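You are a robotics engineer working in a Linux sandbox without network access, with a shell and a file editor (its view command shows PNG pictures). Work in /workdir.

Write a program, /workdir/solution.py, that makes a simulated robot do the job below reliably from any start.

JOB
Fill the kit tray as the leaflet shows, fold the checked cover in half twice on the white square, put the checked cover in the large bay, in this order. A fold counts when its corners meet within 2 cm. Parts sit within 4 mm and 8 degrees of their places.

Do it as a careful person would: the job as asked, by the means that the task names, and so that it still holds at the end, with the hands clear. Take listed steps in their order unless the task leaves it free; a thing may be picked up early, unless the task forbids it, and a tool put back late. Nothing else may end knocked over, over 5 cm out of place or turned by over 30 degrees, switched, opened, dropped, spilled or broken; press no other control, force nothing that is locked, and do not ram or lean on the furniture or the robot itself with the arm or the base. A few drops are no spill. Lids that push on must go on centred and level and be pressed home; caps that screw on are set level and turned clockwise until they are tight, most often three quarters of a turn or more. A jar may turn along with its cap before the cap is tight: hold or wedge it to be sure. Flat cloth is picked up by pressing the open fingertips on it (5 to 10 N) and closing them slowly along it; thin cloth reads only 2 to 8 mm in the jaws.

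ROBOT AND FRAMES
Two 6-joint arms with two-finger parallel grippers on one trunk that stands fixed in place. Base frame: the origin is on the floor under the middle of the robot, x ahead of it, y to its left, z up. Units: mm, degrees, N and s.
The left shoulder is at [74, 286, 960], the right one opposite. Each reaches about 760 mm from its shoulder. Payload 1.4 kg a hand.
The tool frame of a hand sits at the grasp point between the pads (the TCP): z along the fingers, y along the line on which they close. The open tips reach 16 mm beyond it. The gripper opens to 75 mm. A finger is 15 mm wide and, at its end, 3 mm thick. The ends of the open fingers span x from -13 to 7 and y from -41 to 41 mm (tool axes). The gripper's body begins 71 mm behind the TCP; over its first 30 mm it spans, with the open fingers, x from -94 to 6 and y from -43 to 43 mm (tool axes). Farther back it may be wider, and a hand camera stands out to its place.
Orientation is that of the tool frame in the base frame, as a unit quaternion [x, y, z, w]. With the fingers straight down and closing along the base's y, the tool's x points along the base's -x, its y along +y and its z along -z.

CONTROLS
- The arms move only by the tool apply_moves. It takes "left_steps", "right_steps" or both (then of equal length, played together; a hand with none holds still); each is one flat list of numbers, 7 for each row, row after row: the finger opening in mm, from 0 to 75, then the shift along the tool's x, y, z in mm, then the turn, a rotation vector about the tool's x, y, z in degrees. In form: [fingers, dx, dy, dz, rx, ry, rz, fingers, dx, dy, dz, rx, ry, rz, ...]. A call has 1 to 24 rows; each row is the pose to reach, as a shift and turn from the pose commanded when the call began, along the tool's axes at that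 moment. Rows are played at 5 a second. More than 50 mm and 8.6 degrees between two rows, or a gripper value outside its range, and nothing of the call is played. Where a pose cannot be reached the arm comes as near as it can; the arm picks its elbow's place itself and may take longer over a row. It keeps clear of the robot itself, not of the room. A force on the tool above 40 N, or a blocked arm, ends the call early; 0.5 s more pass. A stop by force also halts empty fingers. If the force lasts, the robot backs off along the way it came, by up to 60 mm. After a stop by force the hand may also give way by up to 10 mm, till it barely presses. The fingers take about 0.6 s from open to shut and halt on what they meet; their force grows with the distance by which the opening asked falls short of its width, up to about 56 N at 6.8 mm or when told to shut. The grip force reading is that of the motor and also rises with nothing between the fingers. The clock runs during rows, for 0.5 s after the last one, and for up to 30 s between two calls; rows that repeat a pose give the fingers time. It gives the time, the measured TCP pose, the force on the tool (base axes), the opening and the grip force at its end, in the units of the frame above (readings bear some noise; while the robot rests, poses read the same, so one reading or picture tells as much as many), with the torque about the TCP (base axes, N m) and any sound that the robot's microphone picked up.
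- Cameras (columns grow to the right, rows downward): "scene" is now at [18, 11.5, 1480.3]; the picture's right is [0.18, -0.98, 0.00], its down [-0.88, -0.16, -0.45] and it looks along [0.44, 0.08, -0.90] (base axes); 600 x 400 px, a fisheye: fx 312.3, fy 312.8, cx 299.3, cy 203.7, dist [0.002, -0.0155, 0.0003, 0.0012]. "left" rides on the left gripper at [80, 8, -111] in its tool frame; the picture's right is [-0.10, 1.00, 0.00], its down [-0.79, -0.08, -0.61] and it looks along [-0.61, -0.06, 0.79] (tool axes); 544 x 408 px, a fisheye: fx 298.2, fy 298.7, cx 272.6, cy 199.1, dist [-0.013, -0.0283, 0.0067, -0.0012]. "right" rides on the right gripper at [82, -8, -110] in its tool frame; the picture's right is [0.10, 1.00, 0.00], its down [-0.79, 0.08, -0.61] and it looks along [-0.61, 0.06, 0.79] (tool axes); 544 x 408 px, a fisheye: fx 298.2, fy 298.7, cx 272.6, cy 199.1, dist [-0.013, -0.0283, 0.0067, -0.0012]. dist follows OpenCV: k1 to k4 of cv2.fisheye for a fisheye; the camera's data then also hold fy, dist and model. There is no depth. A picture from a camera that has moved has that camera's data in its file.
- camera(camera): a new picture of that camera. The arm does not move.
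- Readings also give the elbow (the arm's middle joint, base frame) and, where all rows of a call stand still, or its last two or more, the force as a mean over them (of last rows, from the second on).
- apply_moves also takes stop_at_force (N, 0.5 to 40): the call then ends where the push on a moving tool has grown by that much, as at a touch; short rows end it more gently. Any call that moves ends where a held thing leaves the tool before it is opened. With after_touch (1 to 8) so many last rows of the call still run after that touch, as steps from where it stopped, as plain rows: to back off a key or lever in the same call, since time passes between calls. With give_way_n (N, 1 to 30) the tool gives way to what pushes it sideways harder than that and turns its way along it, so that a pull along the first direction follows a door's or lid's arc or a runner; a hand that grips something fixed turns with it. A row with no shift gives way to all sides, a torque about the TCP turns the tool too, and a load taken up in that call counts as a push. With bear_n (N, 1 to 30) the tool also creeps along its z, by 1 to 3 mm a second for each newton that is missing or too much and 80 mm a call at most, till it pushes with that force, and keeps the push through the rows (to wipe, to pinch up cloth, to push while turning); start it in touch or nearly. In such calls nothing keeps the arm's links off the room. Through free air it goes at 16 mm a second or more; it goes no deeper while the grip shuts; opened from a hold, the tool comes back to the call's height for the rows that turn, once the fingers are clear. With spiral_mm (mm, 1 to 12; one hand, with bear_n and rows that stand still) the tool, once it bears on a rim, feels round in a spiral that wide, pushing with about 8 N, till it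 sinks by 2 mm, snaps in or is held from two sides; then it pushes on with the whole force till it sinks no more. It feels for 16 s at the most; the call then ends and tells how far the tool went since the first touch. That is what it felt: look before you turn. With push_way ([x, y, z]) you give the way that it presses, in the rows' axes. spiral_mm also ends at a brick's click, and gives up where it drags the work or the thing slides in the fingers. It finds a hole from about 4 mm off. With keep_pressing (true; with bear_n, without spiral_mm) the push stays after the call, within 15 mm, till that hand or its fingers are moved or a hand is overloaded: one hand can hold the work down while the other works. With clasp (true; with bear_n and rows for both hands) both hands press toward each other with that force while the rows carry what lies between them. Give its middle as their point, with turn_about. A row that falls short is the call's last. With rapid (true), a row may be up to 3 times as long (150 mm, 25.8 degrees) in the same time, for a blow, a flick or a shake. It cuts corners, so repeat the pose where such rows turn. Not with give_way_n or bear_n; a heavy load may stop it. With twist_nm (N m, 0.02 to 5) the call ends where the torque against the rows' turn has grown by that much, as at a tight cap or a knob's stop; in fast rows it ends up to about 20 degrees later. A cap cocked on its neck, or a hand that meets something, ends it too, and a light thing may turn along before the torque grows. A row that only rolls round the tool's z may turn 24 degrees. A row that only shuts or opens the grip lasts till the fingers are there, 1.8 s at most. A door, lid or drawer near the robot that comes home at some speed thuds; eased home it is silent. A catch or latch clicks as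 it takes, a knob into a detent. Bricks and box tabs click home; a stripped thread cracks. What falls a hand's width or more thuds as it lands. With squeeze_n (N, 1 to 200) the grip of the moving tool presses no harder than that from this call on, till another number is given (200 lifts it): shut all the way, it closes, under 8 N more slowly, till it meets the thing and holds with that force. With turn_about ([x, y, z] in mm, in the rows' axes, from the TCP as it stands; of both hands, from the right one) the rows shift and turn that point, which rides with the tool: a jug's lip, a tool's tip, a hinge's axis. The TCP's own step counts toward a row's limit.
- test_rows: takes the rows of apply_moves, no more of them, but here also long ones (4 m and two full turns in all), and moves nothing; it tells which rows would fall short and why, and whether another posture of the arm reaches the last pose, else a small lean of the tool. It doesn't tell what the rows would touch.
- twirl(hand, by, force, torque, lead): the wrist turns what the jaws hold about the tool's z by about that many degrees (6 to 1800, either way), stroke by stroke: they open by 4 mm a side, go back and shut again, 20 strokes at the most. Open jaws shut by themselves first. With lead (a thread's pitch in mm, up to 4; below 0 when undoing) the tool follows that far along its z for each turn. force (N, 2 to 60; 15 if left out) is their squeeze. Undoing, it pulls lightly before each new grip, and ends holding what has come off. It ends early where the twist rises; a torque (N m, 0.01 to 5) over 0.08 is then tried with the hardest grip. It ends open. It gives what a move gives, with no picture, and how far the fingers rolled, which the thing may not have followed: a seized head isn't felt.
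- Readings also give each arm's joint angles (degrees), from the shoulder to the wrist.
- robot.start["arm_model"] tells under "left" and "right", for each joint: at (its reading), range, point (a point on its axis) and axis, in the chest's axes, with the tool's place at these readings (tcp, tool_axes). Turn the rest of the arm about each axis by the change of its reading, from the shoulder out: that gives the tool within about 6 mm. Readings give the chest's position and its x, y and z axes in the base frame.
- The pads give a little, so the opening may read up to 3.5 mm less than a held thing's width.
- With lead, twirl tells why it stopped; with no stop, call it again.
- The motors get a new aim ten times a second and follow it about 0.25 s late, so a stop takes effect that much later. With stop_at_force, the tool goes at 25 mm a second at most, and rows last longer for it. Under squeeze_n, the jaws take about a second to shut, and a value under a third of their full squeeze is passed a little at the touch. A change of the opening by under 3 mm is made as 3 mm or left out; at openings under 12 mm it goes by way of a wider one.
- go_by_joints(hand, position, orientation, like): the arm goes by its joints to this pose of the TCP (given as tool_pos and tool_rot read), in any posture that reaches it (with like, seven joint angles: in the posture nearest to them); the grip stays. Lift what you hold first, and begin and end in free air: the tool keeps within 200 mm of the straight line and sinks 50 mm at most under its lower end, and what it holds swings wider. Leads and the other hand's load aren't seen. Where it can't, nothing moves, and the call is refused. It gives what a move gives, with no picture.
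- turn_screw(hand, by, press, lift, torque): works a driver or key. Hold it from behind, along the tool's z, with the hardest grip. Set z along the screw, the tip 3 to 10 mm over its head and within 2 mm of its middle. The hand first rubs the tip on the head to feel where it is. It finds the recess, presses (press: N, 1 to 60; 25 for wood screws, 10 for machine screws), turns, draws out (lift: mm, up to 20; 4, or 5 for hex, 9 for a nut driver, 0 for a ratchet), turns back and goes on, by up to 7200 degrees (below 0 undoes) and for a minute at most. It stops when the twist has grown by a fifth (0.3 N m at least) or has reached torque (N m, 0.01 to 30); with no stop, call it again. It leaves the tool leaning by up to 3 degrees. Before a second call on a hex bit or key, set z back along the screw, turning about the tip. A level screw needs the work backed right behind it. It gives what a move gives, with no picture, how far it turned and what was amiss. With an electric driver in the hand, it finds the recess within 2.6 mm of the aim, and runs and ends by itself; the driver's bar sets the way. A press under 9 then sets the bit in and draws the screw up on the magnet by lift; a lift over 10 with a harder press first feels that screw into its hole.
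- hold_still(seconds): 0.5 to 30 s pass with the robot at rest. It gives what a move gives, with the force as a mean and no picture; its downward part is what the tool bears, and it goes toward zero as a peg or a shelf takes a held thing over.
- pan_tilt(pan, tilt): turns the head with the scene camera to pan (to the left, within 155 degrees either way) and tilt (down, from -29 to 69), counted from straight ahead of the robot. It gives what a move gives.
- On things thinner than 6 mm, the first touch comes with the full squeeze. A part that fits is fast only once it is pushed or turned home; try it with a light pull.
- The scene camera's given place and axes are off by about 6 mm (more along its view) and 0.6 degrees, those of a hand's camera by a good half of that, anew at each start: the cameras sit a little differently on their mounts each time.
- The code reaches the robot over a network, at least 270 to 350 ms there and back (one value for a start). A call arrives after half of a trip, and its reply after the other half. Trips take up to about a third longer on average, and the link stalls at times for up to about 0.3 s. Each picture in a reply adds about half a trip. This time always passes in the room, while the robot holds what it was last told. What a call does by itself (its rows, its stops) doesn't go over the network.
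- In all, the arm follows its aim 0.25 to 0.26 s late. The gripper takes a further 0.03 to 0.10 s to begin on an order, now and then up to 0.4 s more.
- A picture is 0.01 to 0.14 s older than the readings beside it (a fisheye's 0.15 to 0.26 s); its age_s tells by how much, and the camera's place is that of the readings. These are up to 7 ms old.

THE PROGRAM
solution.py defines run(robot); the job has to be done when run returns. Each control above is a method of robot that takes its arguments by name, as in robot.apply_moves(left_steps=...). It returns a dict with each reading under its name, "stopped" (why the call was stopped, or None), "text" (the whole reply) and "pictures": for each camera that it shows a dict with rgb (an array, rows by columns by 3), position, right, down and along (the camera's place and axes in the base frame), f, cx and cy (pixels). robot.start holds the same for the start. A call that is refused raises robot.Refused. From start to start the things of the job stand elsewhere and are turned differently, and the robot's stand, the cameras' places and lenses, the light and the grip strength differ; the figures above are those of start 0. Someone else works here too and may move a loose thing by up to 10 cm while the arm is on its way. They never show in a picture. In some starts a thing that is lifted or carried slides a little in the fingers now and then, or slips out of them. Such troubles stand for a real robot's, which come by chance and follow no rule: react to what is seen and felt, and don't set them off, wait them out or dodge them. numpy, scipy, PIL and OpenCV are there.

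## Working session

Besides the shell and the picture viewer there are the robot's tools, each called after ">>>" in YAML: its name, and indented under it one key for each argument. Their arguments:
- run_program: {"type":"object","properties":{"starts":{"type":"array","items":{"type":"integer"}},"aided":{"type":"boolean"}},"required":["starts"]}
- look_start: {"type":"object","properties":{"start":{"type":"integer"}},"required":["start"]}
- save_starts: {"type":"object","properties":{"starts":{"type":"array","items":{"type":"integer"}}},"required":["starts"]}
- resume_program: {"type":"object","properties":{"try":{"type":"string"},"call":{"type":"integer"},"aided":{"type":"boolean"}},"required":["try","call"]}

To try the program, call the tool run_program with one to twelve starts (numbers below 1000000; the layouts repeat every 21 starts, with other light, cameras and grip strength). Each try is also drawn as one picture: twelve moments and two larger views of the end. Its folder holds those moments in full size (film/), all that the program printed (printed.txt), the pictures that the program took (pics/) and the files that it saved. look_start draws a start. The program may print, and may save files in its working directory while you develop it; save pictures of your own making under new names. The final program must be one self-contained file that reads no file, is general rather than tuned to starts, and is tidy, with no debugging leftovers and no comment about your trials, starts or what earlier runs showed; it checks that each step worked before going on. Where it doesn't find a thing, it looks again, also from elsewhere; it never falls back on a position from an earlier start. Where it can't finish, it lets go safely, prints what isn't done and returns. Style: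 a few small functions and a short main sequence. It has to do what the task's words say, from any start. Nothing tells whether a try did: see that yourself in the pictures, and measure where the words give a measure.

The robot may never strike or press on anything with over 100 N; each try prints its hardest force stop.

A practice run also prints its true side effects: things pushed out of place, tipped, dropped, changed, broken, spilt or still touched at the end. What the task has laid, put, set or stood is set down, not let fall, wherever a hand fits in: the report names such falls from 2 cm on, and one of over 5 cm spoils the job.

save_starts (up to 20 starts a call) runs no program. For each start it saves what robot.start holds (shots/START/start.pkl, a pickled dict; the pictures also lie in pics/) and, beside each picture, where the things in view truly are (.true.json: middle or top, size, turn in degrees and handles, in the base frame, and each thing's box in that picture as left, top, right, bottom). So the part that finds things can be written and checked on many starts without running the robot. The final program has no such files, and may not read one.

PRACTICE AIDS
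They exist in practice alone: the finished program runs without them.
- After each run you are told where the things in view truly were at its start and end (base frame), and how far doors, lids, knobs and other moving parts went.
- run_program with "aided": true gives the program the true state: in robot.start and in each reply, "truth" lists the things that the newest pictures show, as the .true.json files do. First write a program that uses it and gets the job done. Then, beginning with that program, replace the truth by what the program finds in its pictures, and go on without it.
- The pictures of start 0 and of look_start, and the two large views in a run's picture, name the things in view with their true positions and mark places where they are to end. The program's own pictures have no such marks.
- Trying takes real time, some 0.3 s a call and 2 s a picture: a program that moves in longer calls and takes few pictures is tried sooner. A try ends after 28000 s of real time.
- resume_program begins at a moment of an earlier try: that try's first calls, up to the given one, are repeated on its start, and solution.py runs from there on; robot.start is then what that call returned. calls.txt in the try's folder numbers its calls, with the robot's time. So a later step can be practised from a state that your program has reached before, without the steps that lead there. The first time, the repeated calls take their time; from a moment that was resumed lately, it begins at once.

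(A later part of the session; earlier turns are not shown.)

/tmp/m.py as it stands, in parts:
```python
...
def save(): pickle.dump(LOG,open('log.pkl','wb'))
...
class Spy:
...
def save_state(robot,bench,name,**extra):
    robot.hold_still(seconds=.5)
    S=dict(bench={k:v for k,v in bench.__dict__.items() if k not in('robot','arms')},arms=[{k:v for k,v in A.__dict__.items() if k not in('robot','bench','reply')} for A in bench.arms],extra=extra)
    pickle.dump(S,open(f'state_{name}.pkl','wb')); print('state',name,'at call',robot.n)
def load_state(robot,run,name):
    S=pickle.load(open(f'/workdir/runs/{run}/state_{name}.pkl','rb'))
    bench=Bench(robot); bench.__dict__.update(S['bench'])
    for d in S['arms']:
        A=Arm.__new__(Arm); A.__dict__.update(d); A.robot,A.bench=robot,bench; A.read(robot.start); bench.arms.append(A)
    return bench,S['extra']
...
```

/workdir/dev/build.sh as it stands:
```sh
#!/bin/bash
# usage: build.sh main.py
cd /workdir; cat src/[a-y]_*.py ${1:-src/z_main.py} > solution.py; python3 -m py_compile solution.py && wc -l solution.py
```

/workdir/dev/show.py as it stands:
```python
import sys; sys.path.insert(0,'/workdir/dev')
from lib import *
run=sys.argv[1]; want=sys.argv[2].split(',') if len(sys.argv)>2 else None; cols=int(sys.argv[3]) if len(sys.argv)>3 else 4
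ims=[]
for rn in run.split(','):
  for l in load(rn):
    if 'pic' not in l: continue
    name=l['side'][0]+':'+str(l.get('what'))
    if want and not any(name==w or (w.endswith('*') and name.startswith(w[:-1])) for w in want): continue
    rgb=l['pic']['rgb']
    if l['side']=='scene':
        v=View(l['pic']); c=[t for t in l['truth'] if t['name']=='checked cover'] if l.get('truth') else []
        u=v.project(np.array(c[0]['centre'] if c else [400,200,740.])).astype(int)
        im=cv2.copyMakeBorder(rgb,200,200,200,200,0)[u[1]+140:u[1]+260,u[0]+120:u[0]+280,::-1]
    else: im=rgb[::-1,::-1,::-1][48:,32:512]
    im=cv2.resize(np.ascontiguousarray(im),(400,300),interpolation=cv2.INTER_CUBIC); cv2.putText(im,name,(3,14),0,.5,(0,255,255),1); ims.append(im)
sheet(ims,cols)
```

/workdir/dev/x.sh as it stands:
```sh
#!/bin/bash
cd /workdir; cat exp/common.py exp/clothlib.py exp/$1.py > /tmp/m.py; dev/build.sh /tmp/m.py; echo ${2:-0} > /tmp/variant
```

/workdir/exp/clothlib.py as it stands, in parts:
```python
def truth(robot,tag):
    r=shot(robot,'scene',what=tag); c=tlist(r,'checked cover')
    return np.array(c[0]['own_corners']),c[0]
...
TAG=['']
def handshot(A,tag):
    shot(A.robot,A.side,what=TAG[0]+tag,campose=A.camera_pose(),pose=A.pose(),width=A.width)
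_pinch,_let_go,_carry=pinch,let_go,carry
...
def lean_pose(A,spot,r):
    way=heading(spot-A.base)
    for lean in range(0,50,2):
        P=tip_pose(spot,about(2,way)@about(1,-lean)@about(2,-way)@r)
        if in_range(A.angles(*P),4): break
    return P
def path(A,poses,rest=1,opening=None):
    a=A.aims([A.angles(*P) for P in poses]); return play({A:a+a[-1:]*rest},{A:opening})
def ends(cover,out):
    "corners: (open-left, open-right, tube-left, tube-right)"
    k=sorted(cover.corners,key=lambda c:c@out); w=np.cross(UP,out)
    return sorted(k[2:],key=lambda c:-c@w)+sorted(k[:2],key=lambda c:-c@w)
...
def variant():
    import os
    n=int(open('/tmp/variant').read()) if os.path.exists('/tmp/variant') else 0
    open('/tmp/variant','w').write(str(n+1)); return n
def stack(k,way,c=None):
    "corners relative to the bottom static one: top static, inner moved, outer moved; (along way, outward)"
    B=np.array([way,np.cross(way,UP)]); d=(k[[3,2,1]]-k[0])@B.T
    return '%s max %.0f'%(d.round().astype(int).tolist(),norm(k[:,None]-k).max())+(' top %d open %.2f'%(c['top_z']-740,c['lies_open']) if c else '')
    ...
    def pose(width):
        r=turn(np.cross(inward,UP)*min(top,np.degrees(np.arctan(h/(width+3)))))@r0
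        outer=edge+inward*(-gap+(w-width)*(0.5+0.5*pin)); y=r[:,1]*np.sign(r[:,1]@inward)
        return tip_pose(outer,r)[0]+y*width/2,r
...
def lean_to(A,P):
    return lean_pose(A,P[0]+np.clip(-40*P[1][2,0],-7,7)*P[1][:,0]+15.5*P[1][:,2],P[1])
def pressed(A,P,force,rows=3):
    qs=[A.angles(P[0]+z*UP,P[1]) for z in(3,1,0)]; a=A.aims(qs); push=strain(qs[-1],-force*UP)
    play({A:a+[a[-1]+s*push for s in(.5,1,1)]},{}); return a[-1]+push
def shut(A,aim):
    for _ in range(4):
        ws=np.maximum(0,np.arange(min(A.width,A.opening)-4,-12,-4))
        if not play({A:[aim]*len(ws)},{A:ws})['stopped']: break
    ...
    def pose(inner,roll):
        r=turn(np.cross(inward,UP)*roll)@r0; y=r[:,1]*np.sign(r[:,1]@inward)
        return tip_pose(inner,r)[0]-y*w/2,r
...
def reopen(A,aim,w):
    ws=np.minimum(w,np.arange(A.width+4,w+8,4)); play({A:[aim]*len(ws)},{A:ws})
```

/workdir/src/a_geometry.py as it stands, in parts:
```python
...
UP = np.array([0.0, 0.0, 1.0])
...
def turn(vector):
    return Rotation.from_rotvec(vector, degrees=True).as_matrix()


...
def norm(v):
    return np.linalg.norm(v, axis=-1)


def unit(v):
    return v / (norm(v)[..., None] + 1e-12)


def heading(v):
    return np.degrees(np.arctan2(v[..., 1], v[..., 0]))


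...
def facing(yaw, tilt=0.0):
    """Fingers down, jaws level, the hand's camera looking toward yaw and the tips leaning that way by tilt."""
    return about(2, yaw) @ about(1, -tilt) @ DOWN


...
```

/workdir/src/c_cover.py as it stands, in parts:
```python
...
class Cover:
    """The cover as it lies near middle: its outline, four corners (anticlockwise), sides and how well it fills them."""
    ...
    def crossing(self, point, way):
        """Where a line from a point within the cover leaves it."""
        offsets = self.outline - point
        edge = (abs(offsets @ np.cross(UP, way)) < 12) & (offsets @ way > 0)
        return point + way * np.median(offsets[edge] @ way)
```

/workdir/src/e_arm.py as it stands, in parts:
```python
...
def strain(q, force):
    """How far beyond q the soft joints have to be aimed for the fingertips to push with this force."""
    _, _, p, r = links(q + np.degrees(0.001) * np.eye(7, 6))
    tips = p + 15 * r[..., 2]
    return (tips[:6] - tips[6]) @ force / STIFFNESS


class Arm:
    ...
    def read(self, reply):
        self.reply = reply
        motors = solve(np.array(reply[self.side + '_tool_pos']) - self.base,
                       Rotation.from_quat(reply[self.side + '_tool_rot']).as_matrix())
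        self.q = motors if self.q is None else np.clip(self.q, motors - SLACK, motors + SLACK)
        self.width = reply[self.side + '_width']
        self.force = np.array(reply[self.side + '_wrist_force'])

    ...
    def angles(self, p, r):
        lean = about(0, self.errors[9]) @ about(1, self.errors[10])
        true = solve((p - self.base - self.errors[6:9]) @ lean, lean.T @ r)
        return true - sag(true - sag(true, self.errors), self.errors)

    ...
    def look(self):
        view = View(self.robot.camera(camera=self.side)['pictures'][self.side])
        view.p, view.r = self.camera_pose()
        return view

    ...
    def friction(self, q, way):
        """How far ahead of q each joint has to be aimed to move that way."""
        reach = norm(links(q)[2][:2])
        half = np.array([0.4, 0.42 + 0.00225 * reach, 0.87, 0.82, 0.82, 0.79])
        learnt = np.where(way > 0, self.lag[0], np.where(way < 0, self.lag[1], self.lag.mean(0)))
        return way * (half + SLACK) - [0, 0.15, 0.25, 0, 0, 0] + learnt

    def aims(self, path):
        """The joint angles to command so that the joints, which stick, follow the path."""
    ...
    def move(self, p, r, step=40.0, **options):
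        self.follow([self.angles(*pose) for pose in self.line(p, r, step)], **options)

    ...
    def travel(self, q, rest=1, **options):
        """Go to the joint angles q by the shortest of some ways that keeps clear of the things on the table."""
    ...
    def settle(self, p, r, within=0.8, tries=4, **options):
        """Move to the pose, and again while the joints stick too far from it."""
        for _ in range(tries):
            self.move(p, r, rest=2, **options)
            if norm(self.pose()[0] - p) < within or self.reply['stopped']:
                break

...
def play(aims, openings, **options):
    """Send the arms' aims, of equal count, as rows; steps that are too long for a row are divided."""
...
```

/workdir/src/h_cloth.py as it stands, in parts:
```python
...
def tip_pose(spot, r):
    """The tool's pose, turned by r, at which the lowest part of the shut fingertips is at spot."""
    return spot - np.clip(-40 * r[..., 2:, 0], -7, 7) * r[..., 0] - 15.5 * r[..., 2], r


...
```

```bash
cd /workdir; cat >> exp/clothlib.py <<'EOF'
def shut_to(A,aim,final):
    for _ in range(4):
        ws=np.maximum(final,np.arange(min(A.width,A.opening)-4,final-12,-4))
        if not play({A:[aim]*len(ws)},{A:ws})['stopped']: break
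EOF
cat > exp/g5.py <<'EOF'
VAR=[[dict(final=f,w=w,gap=g,f=n) for f,w,g,n in ((6,52,-7,7),(4,52,-7,7),(4,52,-7,7),(6,52,-7,7),(0,52,-7,7),(0,52,-7,7))],
 [dict(final=f,w=w,gap=g,f=n) for f,w,g,n in ((0,64,-7,7),(0,64,-7,7),(4,64,-7,7),(4,64,-7,7),(0,64,-7,3),(0,64,-7,3))]]
def run(robot):
  try:
    robot=Spy(robot); bench,ex=load_state(robot,'022_start1','strip'); L,R=bench.arms; X=np.array([1.,0,0])
    for i,V in enumerate(VAR[variant()]):
        print(list(V.values()),end=''); end=1-2*(i%2); ks=[1,2] if end>0 else [0,3]
        cover=Cover(bench.look(),bench.square); k0,c=truth(robot,'%dbefore'%i); ol,o_r,tl,tr=ends(cover,X)
        if end<0: ol,o_r=o_r,ol
        way=unit(ol-o_r); inn=np.cross(way,UP); inn*=-np.sign(inn@X)
        edge=cover.crossing(o_r+60*inn+40*way,-way); yaw=heading(inn)+180; TAG[0]=str(i); print((k0[ks[1]]-k0[ks[0]])[:2].round().astype(int).tolist(),end='')
        w=V['w']; g=edge+way*(w/2-V['gap']); p,r=tip_pose(g+2*UP,facing(yaw))
        L.travel(L.angles(p+40*UP,r),opening=w); _carry({L:(p+12*UP,r)},15); L.settle(p+6*UP,r,1.5,2); aim=pressed(L,(p,r),V['f']); shut_to(L,aim,V['final']); handshot(L,'pinch')
        print(' w',L.width,L.reply['left_grip_force'],end='')
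        up=[lean_pose(L,g+UP*z+way*s,r) for s,z in((0,5),(1,15),(3,30),(10,50),(20,70),(35,90),(50,110))]
        path(L,up); handshot(L,'lift'); k,c=truth(robot,'x'); print(' lifted',(k[ks]-k0[ks]).round().astype(int).tolist(),L.width)
        path(L,up[-2::-1]); p,r=L.pose(); path(L,[lean_to(L,(p+UP*h-way*s,r)) for h,s in((-2,0),(-3,6),(-3,12),(-3,18),(-3,24),(0,30),(25,30),(60,30),(90,30))],opening=[L.width+4,L.width+14,L.width+26,L.width+38,w])
    bench.look(); truth(robot,'9before')
  finally: save()
EOF
dev/x.sh g5
```

```text
1159 solution.py
```

>>> resume_program:
  try: "022_start1"
  call: 85
  aided: true

```text
start 1: the program ran to its end; ended at 414 s after 91 calls; force stops 0; side effects: none; picture: runs/031_start1/film.png
truly, at the start (base frame, mm): thread spool middle [525.0, -154.0, 768.0], turned -146.0 degrees; thread spool middle [674.0, -300.0, 768.0], turned -95.0 degrees; braid reel middle [589.0, -328.0, 760.0], turned -99.0 degrees; needle tube middle [514.0, -433.0, 769.0], turned -73.0 degrees; button tin middle [587.0, -66.0, 760.0], turned 68.0 degrees; pincushion middle [568.0, -243.0, 763.0], turned 92.0 degrees; checked cover middle [466.0, 197.0, 741.0], its own corners [[303.0, 347.0, 741.0], [316.0, 45.0, 742.0], [620.0, 53.0, 741.0], [606.0, 355.0, 741.0]], 100% lying open; white square top [435.0, 190.0, 740.0], turned -90.0 degrees; large bay top [375.0, -240.0, 745.0], turned -90.0 degrees; kit tray middle [375.0, -175.0, 758.0], turned -90.0 degrees
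truly, at the end (base frame, mm): thread spool middle [525.0, -154.0, 768.0], turned -146.0 degrees; thread spool middle [674.0, -300.0, 768.0], turned -95.0 degrees; braid reel middle [589.0, -328.0, 760.0], turned -99.0 degrees; needle tube middle [514.0, -433.0, 769.0], turned -73.0 degrees; button tin middle [587.0, -66.0, 760.0], turned 68.0 degrees; pincushion middle [568.0, -243.0, 763.0], turned 92.0 degrees; checked cover middle [396.0, 209.0, 745.0], its own corners [[462.0, 340.0, 741.0], [483.0, 81.0, 741.0], [478.0, 94.0, 743.0], [442.0, 340.0, 743.0]], 47% lying open; white square top [435.0, 190.0, 740.0], turned -90.0 degrees; large bay top [375.0, -240.0, 745.0], turned -90.0 degrees; fabric roll middle [380.0, 955.0, 775.0], turned -90.0 degrees
[6, 52, -7, 7][-1, -5] w 10.4 34.7 lifted [[-10, -16, 0], [-5, 74, 93]] 10.4
[4, 52, -7, 7][2, -10] w 4.4 3.8 lifted [[-10, -6, -1], [-1, -17, 21]] 3.7
[4, 52, -7, 7][-3, 5] w 4.4 1.7 lifted [[-10, 83, 120], [-9, 76, 118]] 4.4
[6, 52, -7, 7][1, -18] w 7.0 13.3 lifted [[-6, -13, 16], [-19, -4, 45]] 5.9
[0, 52, -7, 7][-4, 3] w 3.3 32.8 lifted [[-11, 70, 98], [-9, 72, 109]] 3.3
[0, 52, -7, 7][-10, -11] w 8.9 15.7 lifted [[2, -77, 93], [3, -68, 106]] 3.0
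```

>>> resume_program:
  try: "022_start1"
  call: 85
  aided: true

```text
start 1: the program ran to its end; ended at 418 s after 93 calls; force stops 0; side effects: none; picture: runs/032_start1/film.png
truly, at the start (base frame, mm): thread spool middle [525.0, -154.0, 768.0], turned -146.0 degrees; thread spool middle [674.0, -300.0, 768.0], turned -95.0 degrees; braid reel middle [589.0, -328.0, 760.0], turned -99.0 degrees; needle tube middle [514.0, -433.0, 769.0], turned -73.0 degrees; button tin middle [587.0, -66.0, 760.0], turned 68.0 degrees; pincushion middle [568.0, -243.0, 763.0], turned 92.0 degrees; checked cover middle [466.0, 197.0, 741.0], its own corners [[303.0, 347.0, 741.0], [316.0, 45.0, 742.0], [620.0, 53.0, 741.0], [606.0, 355.0, 741.0]], 100% lying open; white square top [435.0, 190.0, 740.0], turned -90.0 degrees; large bay top [375.0, -240.0, 745.0], turned -90.0 degrees; kit tray middle [375.0, -175.0, 758.0], turned -90.0 degrees
truly, at the end (base frame, mm): thread spool middle [525.0, -154.0, 768.0], turned -146.0 degrees; thread spool middle [674.0, -300.0, 768.0], turned -95.0 degrees; braid reel middle [589.0, -328.0, 760.0], turned -99.0 degrees; needle tube middle [514.0, -433.0, 769.0], turned -73.0 degrees; button tin middle [587.0, -66.0, 760.0], turned 68.0 degrees; pincushion middle [568.0, -243.0, 763.0], turned 92.0 degrees; checked cover middle [389.0, 163.0, 747.0], its own corners [[456.0, 279.0, 750.0], [453.0, 55.0, 741.0], [463.0, 48.0, 741.0], [452.0, 280.0, 748.0]], 43% lying open; white square top [435.0, 190.0, 740.0], turned -90.0 degrees; large bay top [375.0, -240.0, 745.0], turned -90.0 degrees; fabric roll middle [380.0, 955.0, 775.0], turned -90.0 degrees
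[0, 64, -7, 7][-1, -5] w 3.0 35.0 lifted [[-6, 67, 77], [-6, 75, 92]] 3.0
[0, 64, -7, 7][4, -13] w 4.1 48.5 lifted [[-14, -70, 103], [-9, -59, 112]] 3.0
[4, 64, -7, 7][1, 13] w 3.3 52.6 lifted [[-11, 72, 82], [-18, 57, 103]] 4.4
[4, 64, -7, 7][-3, -10] w 4.4 6.1 lifted [[-26, -67, 121], [-7, -53, 128]] 4.4
[0, 64, -7, 3][16, 0] w 4.8 13.1 lifted [[6, 73, 93], [0, 67, 101]] 4.4
[0, 64, -7, 3][11, -14] w 3.0 53.0 lifted [[-15, -65, 77], [-38, -44, 111]] 3.0
```

```bash
cd /workdir; cat >> exp/clothlib.py <<'EOF'
def grab(A,P,w,f=7):
    p,r=P; A.travel(A.angles(p+45*UP,r),opening=w); _carry({A:(p+14*UP,r)},15); A.settle(p+7*UP,r,1.5,2); aim=pressed(A,(p,r),f); handshot(A,'press'); shut(A,aim); handshot(A,'pinch')
    print(' w',A.width,(A.pose()[0]-p).round().astype(int).tolist(),end='')
def along(A,spots,r,step=12,rest=1):
    spots=np.array(spots); s=np.r_[0,np.cumsum(norm(np.diff(spots,axis=0)))]; t=np.linspace(0,s[-1],int(s[-1]/step)+2)[1:]
    rr=r if callable(r) else (lambda u:r)
    return path(A,[lean_pose(A,np.array([np.interp(x,s,c) for c in spots.T]),rr(x/s[-1])) for x in t],rest=rest)
def release(A,w=30,shift=0*UP):
    p,r=A.pose(); path(A,[lean_to(A,(p+UP*h+shift*s,r)) for h,s in((0,0),(0,.2),(1,.5),(5,.8),(20,1),(45,1),(70,1),(90,1))],opening=[A.width+x*w for x in(.2,.5,.8,1)])
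def trail(end,way,n):
    return [end-way*a*n+UP*b*n for a,b in((1.55,1.08),(1.2,.9),(.85,.7),(.4,.36),(0,.04))]
EOF
cat > exp/g6.py <<'EOF'
VAR=[dict(),dict(d=55),dict(roll=45),dict(w=56)]
def run(robot):
  try:
    V=dict(d=68,w=70,n=135,roll=0); n=variant(); V.update(VAR[n]); print(VAR[n],end='')
    robot=Spy(robot); bench,ex=load_state(robot,'022_start1','strip'); L,R=bench.arms; X=np.array([1.,0,0]); Y=np.array([0,1.,0])
    cover=Cover(bench.look(),bench.square); k0,c=truth(robot,'before'); ol,o_r,tl,tr=ends(cover,X); way=unit(o_r-ol); out=np.cross(UP,way)
    g=(ol+o_r)/2-V['d']*out; r=facing(heading(out)); TAG[0]='2'; n=V['n']
    grab(L,tip_pose(g+2*UP,r),V['w']); T=trail(g+90*way,way,n)
    along(L,[g,g+UP*n*1.2],r,rest=3); handshot(L,'hang'); k,c=truth(robot,'2hang'); print(' hang',(k-g).round().astype(int).tolist(),L.width)
    along(L,[g+UP*n*1.2,T[0]],r,25,rest=4); along(L,T,lambda u:turn(np.cross(UP,way)*V['roll']*u)@r); handshot(L,'laid'); k,c=truth(robot,'x'); print('laid',stack(k,-way,c)); release(L)
    bench.look(); k,c=truth(robot,'2done'); print('=>',stack(k,-way,c)); save_state(robot,bench,'folded',way=way)
  finally: save()
EOF
dev/x.sh g6
```

```text
1163 solution.py
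```

>>> resume_program:
  try: "022_start1"
  call: 85
  aided: true

```text
start 1: the program ran to its end; ended at 264 s after 22 calls; force stops 0; side effects: none; picture: runs/033_start1/film.png
truly, at the start (base frame, mm): thread spool middle [525.0, -154.0, 768.0], turned -146.0 degrees; thread spool middle [674.0, -300.0, 768.0], turned -95.0 degrees; braid reel middle [589.0, -328.0, 760.0], turned -99.0 degrees; needle tube middle [514.0, -433.0, 769.0], turned -73.0 degrees; button tin middle [587.0, -66.0, 760.0], turned 68.0 degrees; pincushion middle [568.0, -243.0, 763.0], turned 92.0 degrees; checked cover middle [466.0, 197.0, 741.0], its own corners [[303.0, 347.0, 741.0], [316.0, 45.0, 742.0], [620.0, 53.0, 741.0], [606.0, 355.0, 741.0]], 100% lying open; white square top [435.0, 190.0, 740.0], turned -90.0 degrees; large bay top [375.0, -240.0, 745.0], turned -90.0 degrees; kit tray middle [375.0, -175.0, 758.0], turned -90.0 degrees
truly, at the end (base frame, mm): thread spool middle [525.0, -154.0, 768.0], turned -146.0 degrees; thread spool middle [674.0, -300.0, 768.0], turned -95.0 degrees; braid reel middle [589.0, -328.0, 760.0], turned -99.0 degrees; needle tube middle [514.0, -433.0, 769.0], turned -73.0 degrees; button tin middle [587.0, -66.0, 760.0], turned 68.0 degrees; pincushion middle [568.0, -243.0, 763.0], turned 92.0 degrees; checked cover middle [391.0, 154.0, 745.0], its own corners [[457.0, 241.0, 743.0], [451.0, 235.0, 741.0], [475.0, 203.0, 742.0], [469.0, 217.0, 744.0]], 29% lying open; white square top [435.0, 190.0, 740.0], turned -90.0 degrees; large bay top [375.0, -240.0, 745.0], turned -90.0 degrees; fabric roll middle [380.0, 955.0, 775.0], turned -90.0 degrees
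{} w 3.3 [0, -2, 0] hang [[61, -2, 19], [56, -9, 23], [73, -15, 48], [72, -4, 48]] 3.3
laid [[-25, 11], [-38, 17], [-6, -6]] max 42 top 50 open 0.26
=> [[-24, 11], [-38, 17], [-6, -6]] max 42 top 28 open 0.29
state folded at call 22
```

```bash
cd /workdir; python3 dev/show.py 033_start1 'l:2*,s:2*' 3
```

```text
(no output)
```

View /workdir/m.png

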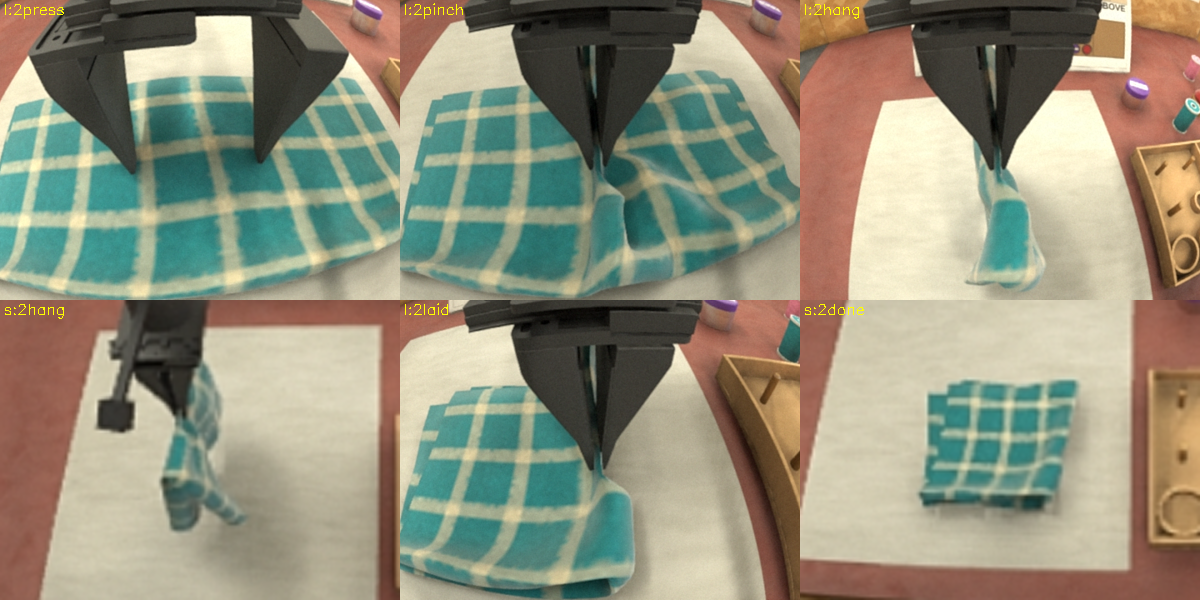

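```bash
cd /workdir; cat > exp/g7.py <<'EOF'
VAR=[[dict(),dict(f=22),dict(f=2),dict(tilt=20),dict(step=16),dict(d=25),dict(d=110)]]
def run(robot):
  try:
    robot=Spy(robot); bench,ex=load_state(robot,'022_start1','strip'); L,R=bench.arms; X=np.array([1.,0,0]); Y=np.array([0,1.,0])
    for i,U in enumerate(VAR[variant()]):
        V=dict(d=68,w=70,f=7,tilt=0,step=4); V.update(U); TAG[0]=str(i)
        cover=Cover(bench.look(),bench.square); k0,c=truth(robot,'%dbefore'%i); ol,o_r,tl,tr=ends(cover,X); way=unit(o_r-ol); out=np.cross(UP,way)
        span=lambda k: np.array([norm(k[2]-k[3]),norm(k[0]-k[1])]); print(U,span(k0).round(),c['top_z']-740,end=': ')
        g=(ol+o_r)/2-V['d']*out; r=facing(heading(out),V['tilt']); p,r=tip_pose(g+2*UP,r); w=V['w']
        L.travel(L.angles(p+30*UP,r),opening=w); L.settle(p+6*UP,r,1.5,2); aim=pressed(L,(p,r),V['f'])
        for to in (54,38,22,10,0):
            for _ in range(3):
                ws=np.maximum(to,np.arange(min(L.width,L.opening)-V['step'],to-V['step']-4*(to==0),-V['step']))
                if not len(ws) or not play({L:[aim]*len(ws)},{L:ws})['stopped']: break
            k,c=truth(robot,'x'); print('%.0f'%L.width,(span(k0)-span(k)).round().astype(int).tolist(),end=' ')
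        print(); reopen(L,aim,w); L.move(p+30*UP,r)
        for s,e in ((1,o_r),(-1,ol))[::1-2*(i%2)]:
            r=facing(heading(out)); a=e-75*out-s*way*50; p,r=tip_pose(a+2*UP,r); L.travel(L.angles(p+30*UP,r),opening=0); L.settle(p+6*UP,r,3,1); pressed(L,(p,r),4)
            qs=[L.angles(p+s*way*x,r) for x in range(6,43,6)]; play({L:[q+L.friction(q,np.sign(qs[-1]-qs[0]))+strain(q,-4*UP) for q in qs]},{}); L.move(L.pose()[0]+30*UP,r)
    bench.look(); truth(robot,'9before')
  finally: save()
EOF
dev/x.sh g7
```

```text
1172 solution.py
```

>>> resume_program:
  try: "022_start1"
  call: 85
  aided: true

```text
start 1: the program crashed; ended at 326 s after 58 calls; force stops 0; side effects: ck cover is still touched; picture: runs/034_start1/film.png
truly, at the start (base frame, mm): thread spool middle [525.0, -154.0, 768.0], turned -146.0 degrees; thread spool middle [674.0, -300.0, 768.0], turned -95.0 degrees; braid reel middle [589.0, -328.0, 760.0], turned -99.0 degrees; needle tube middle [514.0, -433.0, 769.0], turned -73.0 degrees; button tin middle [587.0, -66.0, 760.0], turned 68.0 degrees; pincushion middle [568.0, -243.0, 763.0], turned 92.0 degrees; checked cover middle [466.0, 197.0, 741.0], its own corners [[303.0, 347.0, 741.0], [316.0, 45.0, 742.0], [620.0, 53.0, 741.0], [606.0, 355.0, 741.0]], 100% lying open; white square top [435.0, 190.0, 740.0], turned -90.0 degrees; large bay top [375.0, -240.0, 745.0], turned -90.0 degrees; kit tray middle [375.0, -175.0, 758.0], turned -90.0 degrees
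truly, at the end (base frame, mm): thread spool middle [525.0, -154.0, 768.0], turned -146.0 degrees; thread spool middle [674.0, -300.0, 768.0], turned -95.0 degrees; braid reel middle [589.0, -328.0, 760.0], turned -99.0 degrees; needle tube middle [514.0, -433.0, 769.0], turned -73.0 degrees; button tin middle [587.0, -66.0, 760.0], turned 68.0 degrees; pincushion middle [568.0, -243.0, 763.0], turned 92.0 degrees; checked cover middle [229.0, 597.0, 848.0], its own corners [[181.0, 637.0, 694.0], [276.0, 551.0, 741.0], [271.0, 623.0, 833.0], [255.0, 637.0, 831.0]], 13% lying open; white square top [435.0, 190.0, 740.0], turned -90.0 degrees; large bay top [375.0, -240.0, 745.0], turned -90.0 degrees; fabric roll middle [380.0, 955.0, 775.0], turned -90.0 degrees
{} [303. 303.] 15.0: 53 [20, 19] 37 [34, 33] 20 [52, 43] 17 [59, 39] 3 [70, 38] 
{'f': 22} [269. 303.] 29.0: 53 [18, 19] 49 [24, 25] 21 [55, 57] 12 [64, 63] 3 [70, 68] 
Traceback (most recent call last):
  File "solution.py", line 1158, in run
    cover=Cover(bench.look(),bench.square); k0,c=truth(robot,'%dbefore'%i); ol,o_r,tl,tr=ends(cover,X); way=unit(o_r-ol); out=np.cross(UP,way)
  File "solution.py", line 427, in __init__
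    raise Trouble('the cover is not in sight')
<run_path>.Trouble: the cover is not in sight
```

```bash
cd /workdir; python3 dev/show.py 034_start1 's:*' 5
```

```text
(no output)
```

View /workdir/runs/034_start1/film.png

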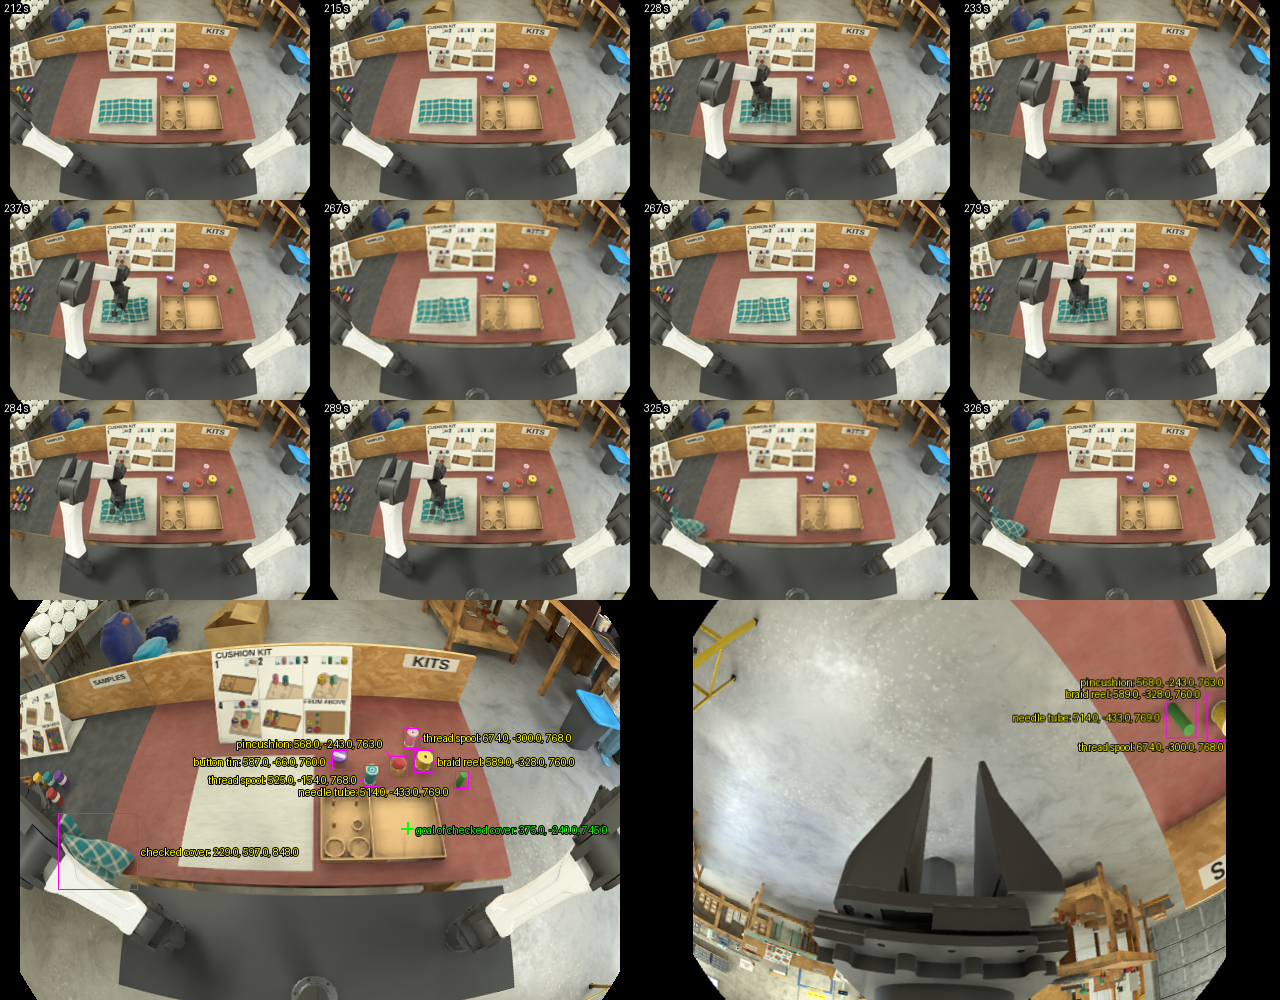

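```bash
cd /workdir; python3 - <<'EOF'
s=open('/workdir/exp/g6.py').read()
s=s.replace("VAR=[dict(),dict(d=55),dict(roll=45),dict(w=56)]","VAR=[dict(f=22),dict(f=28,w=60),dict(f=15),dict(f=22,w=50)]").replace("V['w']); T=","V['w'],V['f']); T=").replace(" k,c=truth(robot,'2hang'); print(' hang',(k-g).round().astype(int).tolist(),L.width)"," print(L.width,end=' ')")
open('/workdir/exp/g6.py','w').write(s)
EOF
dev/x.sh g6
```

```text
1163 solution.py
```

>>> resume_program:
  try: "022_start1"
  call: 85
  aided: true

```text
start 1: the program ran to its end; ended at 263 s after 21 calls; force stops 0; side effects: none; picture: runs/035_start1/film.png
truly, at the start (base frame, mm): thread spool middle [525.0, -154.0, 768.0], turned -146.0 degrees; thread spool middle [674.0, -300.0, 768.0], turned -95.0 degrees; braid reel middle [589.0, -328.0, 760.0], turned -99.0 degrees; needle tube middle [514.0, -433.0, 769.0], turned -73.0 degrees; button tin middle [587.0, -66.0, 760.0], turned 68.0 degrees; pincushion middle [568.0, -243.0, 763.0], turned 92.0 degrees; checked cover middle [466.0, 197.0, 741.0], its own corners [[303.0, 347.0, 741.0], [316.0, 45.0, 742.0], [620.0, 53.0, 741.0], [606.0, 355.0, 741.0]], 100% lying open; white square top [435.0, 190.0, 740.0], turned -90.0 degrees; large bay top [375.0, -240.0, 745.0], turned -90.0 degrees; kit tray middle [375.0, -175.0, 758.0], turned -90.0 degrees
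truly, at the end (base frame, mm): thread spool middle [525.0, -154.0, 768.0], turned -146.0 degrees; thread spool middle [674.0, -300.0, 768.0], turned -95.0 degrees; braid reel middle [589.0, -328.0, 760.0], turned -99.0 degrees; needle tube middle [514.0, -433.0, 769.0], turned -73.0 degrees; button tin middle [587.0, -66.0, 760.0], turned 68.0 degrees; pincushion middle [568.0, -243.0, 763.0], turned 92.0 degrees; checked cover middle [395.0, 150.0, 747.0], its own corners [[458.0, 242.0, 742.0], [444.0, 237.0, 741.0], [481.0, 196.0, 742.0], [466.0, 220.0, 743.0]], 28% lying open; white square top [435.0, 190.0, 740.0], turned -90.0 degrees; large bay top [375.0, -240.0, 745.0], turned -90.0 degrees; fabric roll middle [380.0, 955.0, 775.0], turned -90.0 degrees
{'f': 22} w 7.8 [-2, -1, 0]3.7 laid [[-22, 7], [-47, 22], [-5, -14]] max 55 top 52 open 0.26
=> [[-22, 7], [-47, 22], [-5, -14]] max 55 top 27 open 0.28
state folded at call 21
```

>>> resume_program:
  try: "022_start1"
  call: 85
  aided: true

```text
start 1: the program ran to its end; ended at 257 s after 22 calls; force stops 0; side effects: none; picture: runs/036_start1/film.png
truly, at the start (base frame, mm): thread spool middle [525.0, -154.0, 768.0], turned -146.0 degrees; thread spool middle [674.0, -300.0, 768.0], turned -95.0 degrees; braid reel middle [589.0, -328.0, 760.0], turned -99.0 degrees; needle tube middle [514.0, -433.0, 769.0], turned -73.0 degrees; button tin middle [587.0, -66.0, 760.0], turned 68.0 degrees; pincushion middle [568.0, -243.0, 763.0], turned 92.0 degrees; checked cover middle [466.0, 197.0, 741.0], its own corners [[303.0, 347.0, 741.0], [316.0, 45.0, 742.0], [620.0, 53.0, 741.0], [606.0, 355.0, 741.0]], 100% lying open; white square top [435.0, 190.0, 740.0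], turned -90.0 degrees; large bay top [375.0, -240.0, 745.0], turned -90.0 degrees; kit tray middle [375.0, -175.0, 758.0], turned -90.0 degrees
truly, at the end (base frame, mm): thread spool middle [525.0, -154.0, 768.0], turned -146.0 degrees; thread spool middle [674.0, -300.0, 768.0], turned -95.0 degrees; braid reel middle [589.0, -328.0, 760.0], turned -99.0 degrees; needle tube middle [514.0, -433.0, 769.0], turned -73.0 degrees; button tin middle [587.0, -66.0, 760.0], turned 68.0 degrees; pincushion middle [568.0, -243.0, 763.0], turned 92.0 degrees; checked cover middle [383.0, 155.0, 747.0], its own corners [[436.0, 251.0, 742.0], [429.0, 246.0, 741.0], [463.0, 220.0, 741.0], [434.0, 229.0, 747.0]], 28% lying open; white square top [435.0, 190.0, 740.0], turned -90.0 degrees; large bay top [375.0, -240.0, 745.0], turned -90.0 degrees; fabric roll middle [380.0, 955.0, 775.0], turned -90.0 degrees
{'f': 28, 'w': 60} w 10.4 [-5, 1, -5]3.3 laid [[-24, -7], [-32, 26], [-5, -6]] max 42 top 36 open 0.25
=> [[-22, -3], [-32, 26], [-5, -7]] max 43 top 27 open 0.28
state folded at call 22
```

>>> resume_program:
  try: "022_start1"
  call: 85
  aided: true

```text
start 1: the program ran to its end; ended at 261 s after 22 calls; force stops 0; side effects: none; picture: runs/037_start1/film.png
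truly, at the start (base frame, mm): thread spool middle [525.0, -154.0, 768.0], turned -146.0 degrees; thread spool middle [674.0, -300.0, 768.0], turned -95.0 degrees; braid reel middle [589.0, -328.0, 760.0], turned -99.0 degrees; needle tube middle [514.0, -433.0, 769.0], turned -73.0 degrees; button tin middle [587.0, -66.0, 760.0], turned 68.0 degrees; pincushion middle [568.0, -243.0, 763.0], turned 92.0 degrees; checked cover middle [466.0, 197.0, 741.0], its own corners [[303.0, 347.0, 741.0], [316.0, 45.0, 742.0], [620.0, 53.0, 741.0], [606.0, 355.0, 741.0]], 100% lying open; white square top [435.0, 190.0, 740.0], turned -90.0 degrees; large bay top [375.0, -240.0, 745.0], turned -90.0 degrees; kit tray middle [375.0, -175.0, 758.0], turned -90.0 degrees
truly, at the end (base frame, mm): thread spool middle [525.0, -154.0, 768.0], turned -146.0 degrees; thread spool middle [674.0, -300.0, 768.0], turned -95.0 degrees; braid reel middle [589.0, -328.0, 760.0], turned -99.0 degrees; needle tube middle [514.0, -433.0, 769.0], turned -73.0 degrees; button tin middle [587.0, -66.0, 760.0], turned 68.0 degrees; pincushion middle [568.0, -243.0, 763.0], turned 92.0 degrees; checked cover middle [390.0, 154.0, 745.0], its own corners [[455.0, 242.0, 743.0], [449.0, 236.0, 741.0], [478.0, 201.0, 742.0], [469.0, 215.0, 743.0]], 29% lying open; white square top [435.0, 190.0, 740.0], turned -90.0 degrees; large bay top [375.0, -240.0, 745.0], turned -90.0 degrees; fabric roll middle [380.0, 955.0, 775.0], turned -90.0 degrees
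{'f': 15} w 3.3 [0, -1, 0]3.3 laid [[-28, 13], [-43, 22], [-6, -6]] max 48 top 53 open 0.27
=> [[-27, 13], [-42, 22], [-6, -6]] max 47 top 28 open 0.29
state folded at call 22
```

>>> resume_program:
  try: "022_start1"
  call: 85
  aided: true

```text
start 1: the program ran to its end; ended at 258 s after 21 calls; force stops 0; side effects: none; picture: runs/038_start1/film.png
truly, at the start (base frame, mm): thread spool middle [525.0, -154.0, 768.0], turned -146.0 degrees; thread spool middle [674.0, -300.0, 768.0], turned -95.0 degrees; braid reel middle [589.0, -328.0, 760.0], turned -99.0 degrees; needle tube middle [514.0, -433.0, 769.0], turned -73.0 degrees; button tin middle [587.0, -66.0, 760.0], turned 68.0 degrees; pincushion middle [568.0, -243.0, 763.0], turned 92.0 degrees; checked cover middle [466.0, 197.0, 741.0], its own corners [[303.0, 347.0, 741.0], [316.0, 45.0, 742.0], [620.0, 53.0, 741.0], [606.0, 355.0, 741.0]], 100% lying open; white square top [435.0, 190.0, 740.0], turned -90.0 degrees; large bay top [375.0, -240.0, 745.0], turned -90.0 degrees; kit tray middle [375.0, -175.0, 758.0], turned -90.0 degrees
truly, at the end (base frame, mm): thread spool middle [525.0, -154.0, 768.0], turned -146.0 degrees; thread spool middle [674.0, -300.0, 768.0], turned -95.0 degrees; braid reel middle [589.0, -328.0, 760.0], turned -99.0 degrees; needle tube middle [514.0, -433.0, 769.0], turned -73.0 degrees; button tin middle [587.0, -66.0, 760.0], turned 68.0 degrees; pincushion middle [568.0, -243.0, 763.0], turned 92.0 degrees; checked cover middle [386.0, 169.0, 755.0], its own corners [[375.0, 292.0, 741.0], [429.0, 118.0, 741.0], [439.0, 216.0, 741.0], [444.0, 220.0, 741.0]], 28% lying open; white square top [435.0, 190.0, 740.0],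 turned -90.0 degrees; large bay top [375.0, -240.0, 745.0], turned -90.0 degrees; fabric roll middle [380.0, 955.0, 775.0], turned -90.0 degrees
{'f': 22, 'w': 50} w 10.4 [-1, 0, -1]9.6 laid [[-80, 61], [-83, 60], [-176, 48]] max 183 top 55 open 0.27
=> [[-74, 67], [-78, 62], [-175, 49]] max 182 top 44 open 0.28
state folded at call 21
```

```bash
cd /workdir; cat > exp/g6.py <<'EOF'
VAR=[dict(mode='snap'),dict(mode='free',h=5),dict(mode='twice',h=14),dict(mode='free',h=5,snap=1,mid=28)]
def close_to(A,aim,to,step=4):
    for _ in range(3):
        ws=np.maximum(to,np.arange(min(A.width,A.opening)-step,to-step*(2+(to==0)),-step))
        if not len(ws) or not play({A:[aim]*len(ws)},{A:ws})['stopped']: break
def run(robot):
  try:
    V=dict(d=68,w=74,n=135,roll=0,f=10,mid=38,snap=0); n=variant(); V.update(VAR[n]); print(VAR[n],end='')
    robot=Spy(robot); bench,ex=load_state(robot,'022_start1','strip'); L,R=bench.arms; X=np.array([1.,0,0]); Y=np.array([0,1.,0])
    cover=Cover(bench.look(),bench.square); k0,c=truth(robot,'before'); ol,o_r,tl,tr=ends(cover,X); way=unit(o_r-ol); out=np.cross(UP,way)
    span=lambda k: np.array([norm(k[2]-k[3]),norm(k[0]-k[1])])
    def note(tag):
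        handshot(L,tag); k,c=truth(robot,'x'); print(' %s %.1f'%(tag,L.width),(span(k0)-span(k)).round().astype(int).tolist(),end='')
    g=(ol+o_r)/2-V['d']*out; r=facing(heading(out)); TAG[0]='2'; n=V['n']; p,r=tip_pose(g+2*UP,r); w=V['w']
    L.travel(L.angles(p+45*UP,r),opening=w); _carry({L:(p+14*UP,r)},15); L.settle(p+7*UP,r,1.5,2); aim=pressed(L,(p,r),V['f'])
    close_to(L,aim,V['mid']); note('mid')
    if V['mode']=='twice':
        L.move(p+8*UP,r,rest=2); L.move(p+8*UP,r,opening=w,rest=4); note('open'); aim=pressed(L,(p,r),V['f']); close_to(L,aim,V['mid']); note('mid2')
    if V['mode']!='snap':
        L.settle(p+V['h']*UP,r,1.5,2); note('up'); aim=L.aims([L.q])[-1]
    close_to(L,aim,0,40 if V['mode']=='snap' or V['snap'] else 4); note('shut'); T=trail(g+90*way,way,n)
    along(L,[g+UP*10,g+UP*n*1.2],r,rest=3); handshot(L,'hang'); print(' hang',L.width)
    along(L,[g+UP*n*1.2,T[0]],r,25,rest=4); along(L,T,lambda u:turn(np.cross(UP,way)*V['roll']*u)@r); release(L)
    bench.look(); k,c=truth(robot,'2done'); print('=>',stack(k,-way,c)); save_state(robot,bench,'folded',way=way)
  finally: save()
EOF
dev/x.sh g6
```

```text
1176 solution.py
```

>>> resume_program:
  try: "022_start1"
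  call: 85
  aided: true

```text
start 1: the program ran to its end; ended at 259 s after 22 calls; force stops 0; side effects: none; picture: runs/039_start1/film.png
truly, at the start (base frame, mm): thread spool middle [525.0, -154.0, 768.0], turned -146.0 degrees; thread spool middle [674.0, -300.0, 768.0], turned -95.0 degrees; braid reel middle [589.0, -328.0, 760.0], turned -99.0 degrees; needle tube middle [514.0, -433.0, 769.0], turned -73.0 degrees; button tin middle [587.0, -66.0, 760.0], turned 68.0 degrees; pincushion middle [568.0, -243.0, 763.0], turned 92.0 degrees; checked cover middle [466.0, 197.0, 741.0], its own corners [[303.0, 347.0, 741.0], [316.0, 45.0, 742.0], [620.0, 53.0, 741.0], [606.0, 355.0, 741.0]], 100% lying open; white square top [435.0, 190.0, 740.0], turned -90.0 degrees; large bay top [375.0, -240.0, 745.0], turned -90.0 degrees; kit tray middle [375.0, -175.0, 758.0], turned -90.0 degrees
truly, at the end (base frame, mm): thread spool middle [525.0, -154.0, 768.0], turned -146.0 degrees; thread spool middle [674.0, -300.0, 768.0], turned -95.0 degrees; braid reel middle [589.0, -328.0, 760.0], turned -99.0 degrees; needle tube middle [514.0, -433.0, 769.0], turned -73.0 degrees; button tin middle [587.0, -66.0, 760.0], turned 68.0 degrees; pincushion middle [568.0, -243.0, 763.0], turned 92.0 degrees; checked cover middle [391.0, 145.0, 749.0], its own corners [[458.0, 230.0, 743.0], [454.0, 220.0, 741.0], [463.0, 204.0, 741.0], [439.0, 226.0, 745.0]], 25% lying open; white square top [435.0, 190.0, 740.0], turned -90.0 degrees; large bay top [375.0, -240.0, 745.0], turned -90.0 degrees; fabric roll middle [380.0, 955.0, 775.0], turned -90.0 degrees
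{'mode': 'snap'} mid 36.6 [38, 36] shut 3.3 [76, 64] hang 3.3
=> [[-4, -19], [-26, 4], [-10, -4]] max 33 top 43 open 0.25
state folded at call 22
```

>>> resume_program:
  try: "022_start1"
  call: 85
  aided: true

```text
start 1: the program ran to its end; ended at 263 s after 25 calls; force stops 0; side effects: none; picture: runs/040_start1/film.png
truly, at the start (base frame, mm): thread spool middle [525.0, -154.0, 768.0], turned -146.0 degrees; thread spool middle [674.0, -300.0, 768.0], turned -95.0 degrees; braid reel middle [589.0, -328.0, 760.0], turned -99.0 degrees; needle tube middle [514.0, -433.0, 769.0], turned -73.0 degrees; button tin middle [587.0, -66.0, 760.0], turned 68.0 degrees; pincushion middle [568.0, -243.0, 763.0], turned 92.0 degrees; checked cover middle [466.0, 197.0, 741.0], its own corners [[303.0, 347.0, 741.0], [316.0, 45.0, 742.0], [620.0, 53.0, 741.0], [606.0, 355.0, 741.0]], 100% lying open; white square top [435.0, 190.0, 740.0], turned -90.0 degrees; large bay top [375.0, -240.0, 745.0], turned -90.0 degrees; kit tray middle [375.0, -175.0, 758.0], turned -90.0 degrees
truly, at the end (base frame, mm): thread spool middle [525.0, -154.0, 768.0], turned -146.0 degrees; thread spool middle [674.0, -300.0, 768.0], turned -95.0 degrees; braid reel middle [589.0, -328.0, 760.0], turned -99.0 degrees; needle tube middle [514.0, -433.0, 769.0], turned -73.0 degrees; button tin middle [587.0, -66.0, 760.0], turned 68.0 degrees; pincushion middle [568.0, -243.0, 763.0], turned 92.0 degrees; checked cover middle [384.0, 143.0, 747.0], its own corners [[447.0, 252.0, 741.0], [438.0, 205.0, 741.0], [450.0, 191.0, 741.0], [446.0, 230.0, 743.0]], 29% lying open; white square top [435.0, 190.0, 740.0], turned -90.0 degrees; large bay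 top [375.0, -240.0, 745.0], turned -90.0 degrees; fabric roll middle [380.0, 955.0, 775.0], turned -90.0 degrees
{'mode': 'free', 'h': 5} mid 37.7 [38, 37] up 37.0 [35, 34] shut 2.6 [61, 38] hang 2.6
=> [[-22, -2], [-61, 1], [-47, -10]] max 61 top 39 open 0.29
state folded at call 25
```

>>> resume_program:
  try: "022_start1"
  call: 85
  aided: true

```text
start 1: the program ran to its end; ended at 285 s after 34 calls; force stops 0; side effects: none; picture: runs/041_start1/film.png
truly, at the start (base frame, mm): thread spool middle [525.0, -154.0, 768.0], turned -146.0 degrees; thread spool middle [674.0, -300.0, 768.0], turned -95.0 degrees; braid reel middle [589.0, -328.0, 760.0], turned -99.0 degrees; needle tube middle [514.0, -433.0, 769.0], turned -73.0 degrees; button tin middle [587.0, -66.0, 760.0], turned 68.0 degrees; pincushion middle [568.0, -243.0, 763.0], turned 92.0 degrees; checked cover middle [466.0, 197.0, 741.0], its own corners [[303.0, 347.0, 741.0], [316.0, 45.0, 742.0], [620.0, 53.0, 741.0], [606.0, 355.0, 741.0]], 100% lying open; white square top [435.0, 190.0, 740.0], turned -90.0 degrees; large bay top [375.0, -240.0, 745.0], turned -90.0 degrees; kit tray middle [375.0, -175.0, 758.0], turned -90.0 degrees
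truly, at the end (base frame, mm): thread spool middle [525.0, -154.0, 768.0], turned -146.0 degrees; thread spool middle [674.0, -300.0, 768.0], turned -95.0 degrees; braid reel middle [589.0, -328.0, 760.0], turned -99.0 degrees; needle tube middle [514.0, -433.0, 769.0], turned -73.0 degrees; button tin middle [587.0, -66.0, 760.0], turned 68.0 degrees; pincushion middle [568.0, -243.0, 763.0], turned 92.0 degrees; checked cover middle [383.0, 141.0, 746.0], its own corners [[447.0, 233.0, 744.0], [440.0, 218.0, 741.0], [450.0, 208.0, 741.0], [447.0, 221.0, 747.0]], 28% lying open; white square top [435.0, 190.0, 740.0], turned -90.0 degrees; large bay top [375.0, -240.0, 745.0], turned -90.0 degrees; fabric roll middle [380.0, 955.0, 775.0], turned -90.0 degrees
{'mode': 'twice', 'h': 14} mid 38.5 [38, 37] open 73.6 [38, 37] mid2 38.1 [75, 74] up 38.5 [75, 74] shut 3.3 [77, 74] hang 3.3
=> [[-12, 0], [-25, 2], [-15, -7]] max 25 top 32 open 0.28
state folded at call 34
```

```bash
cd /workdir; python3 dev/show.py 041_start1 'l:2*,s:2*' 4
```

```text
(no output)
```

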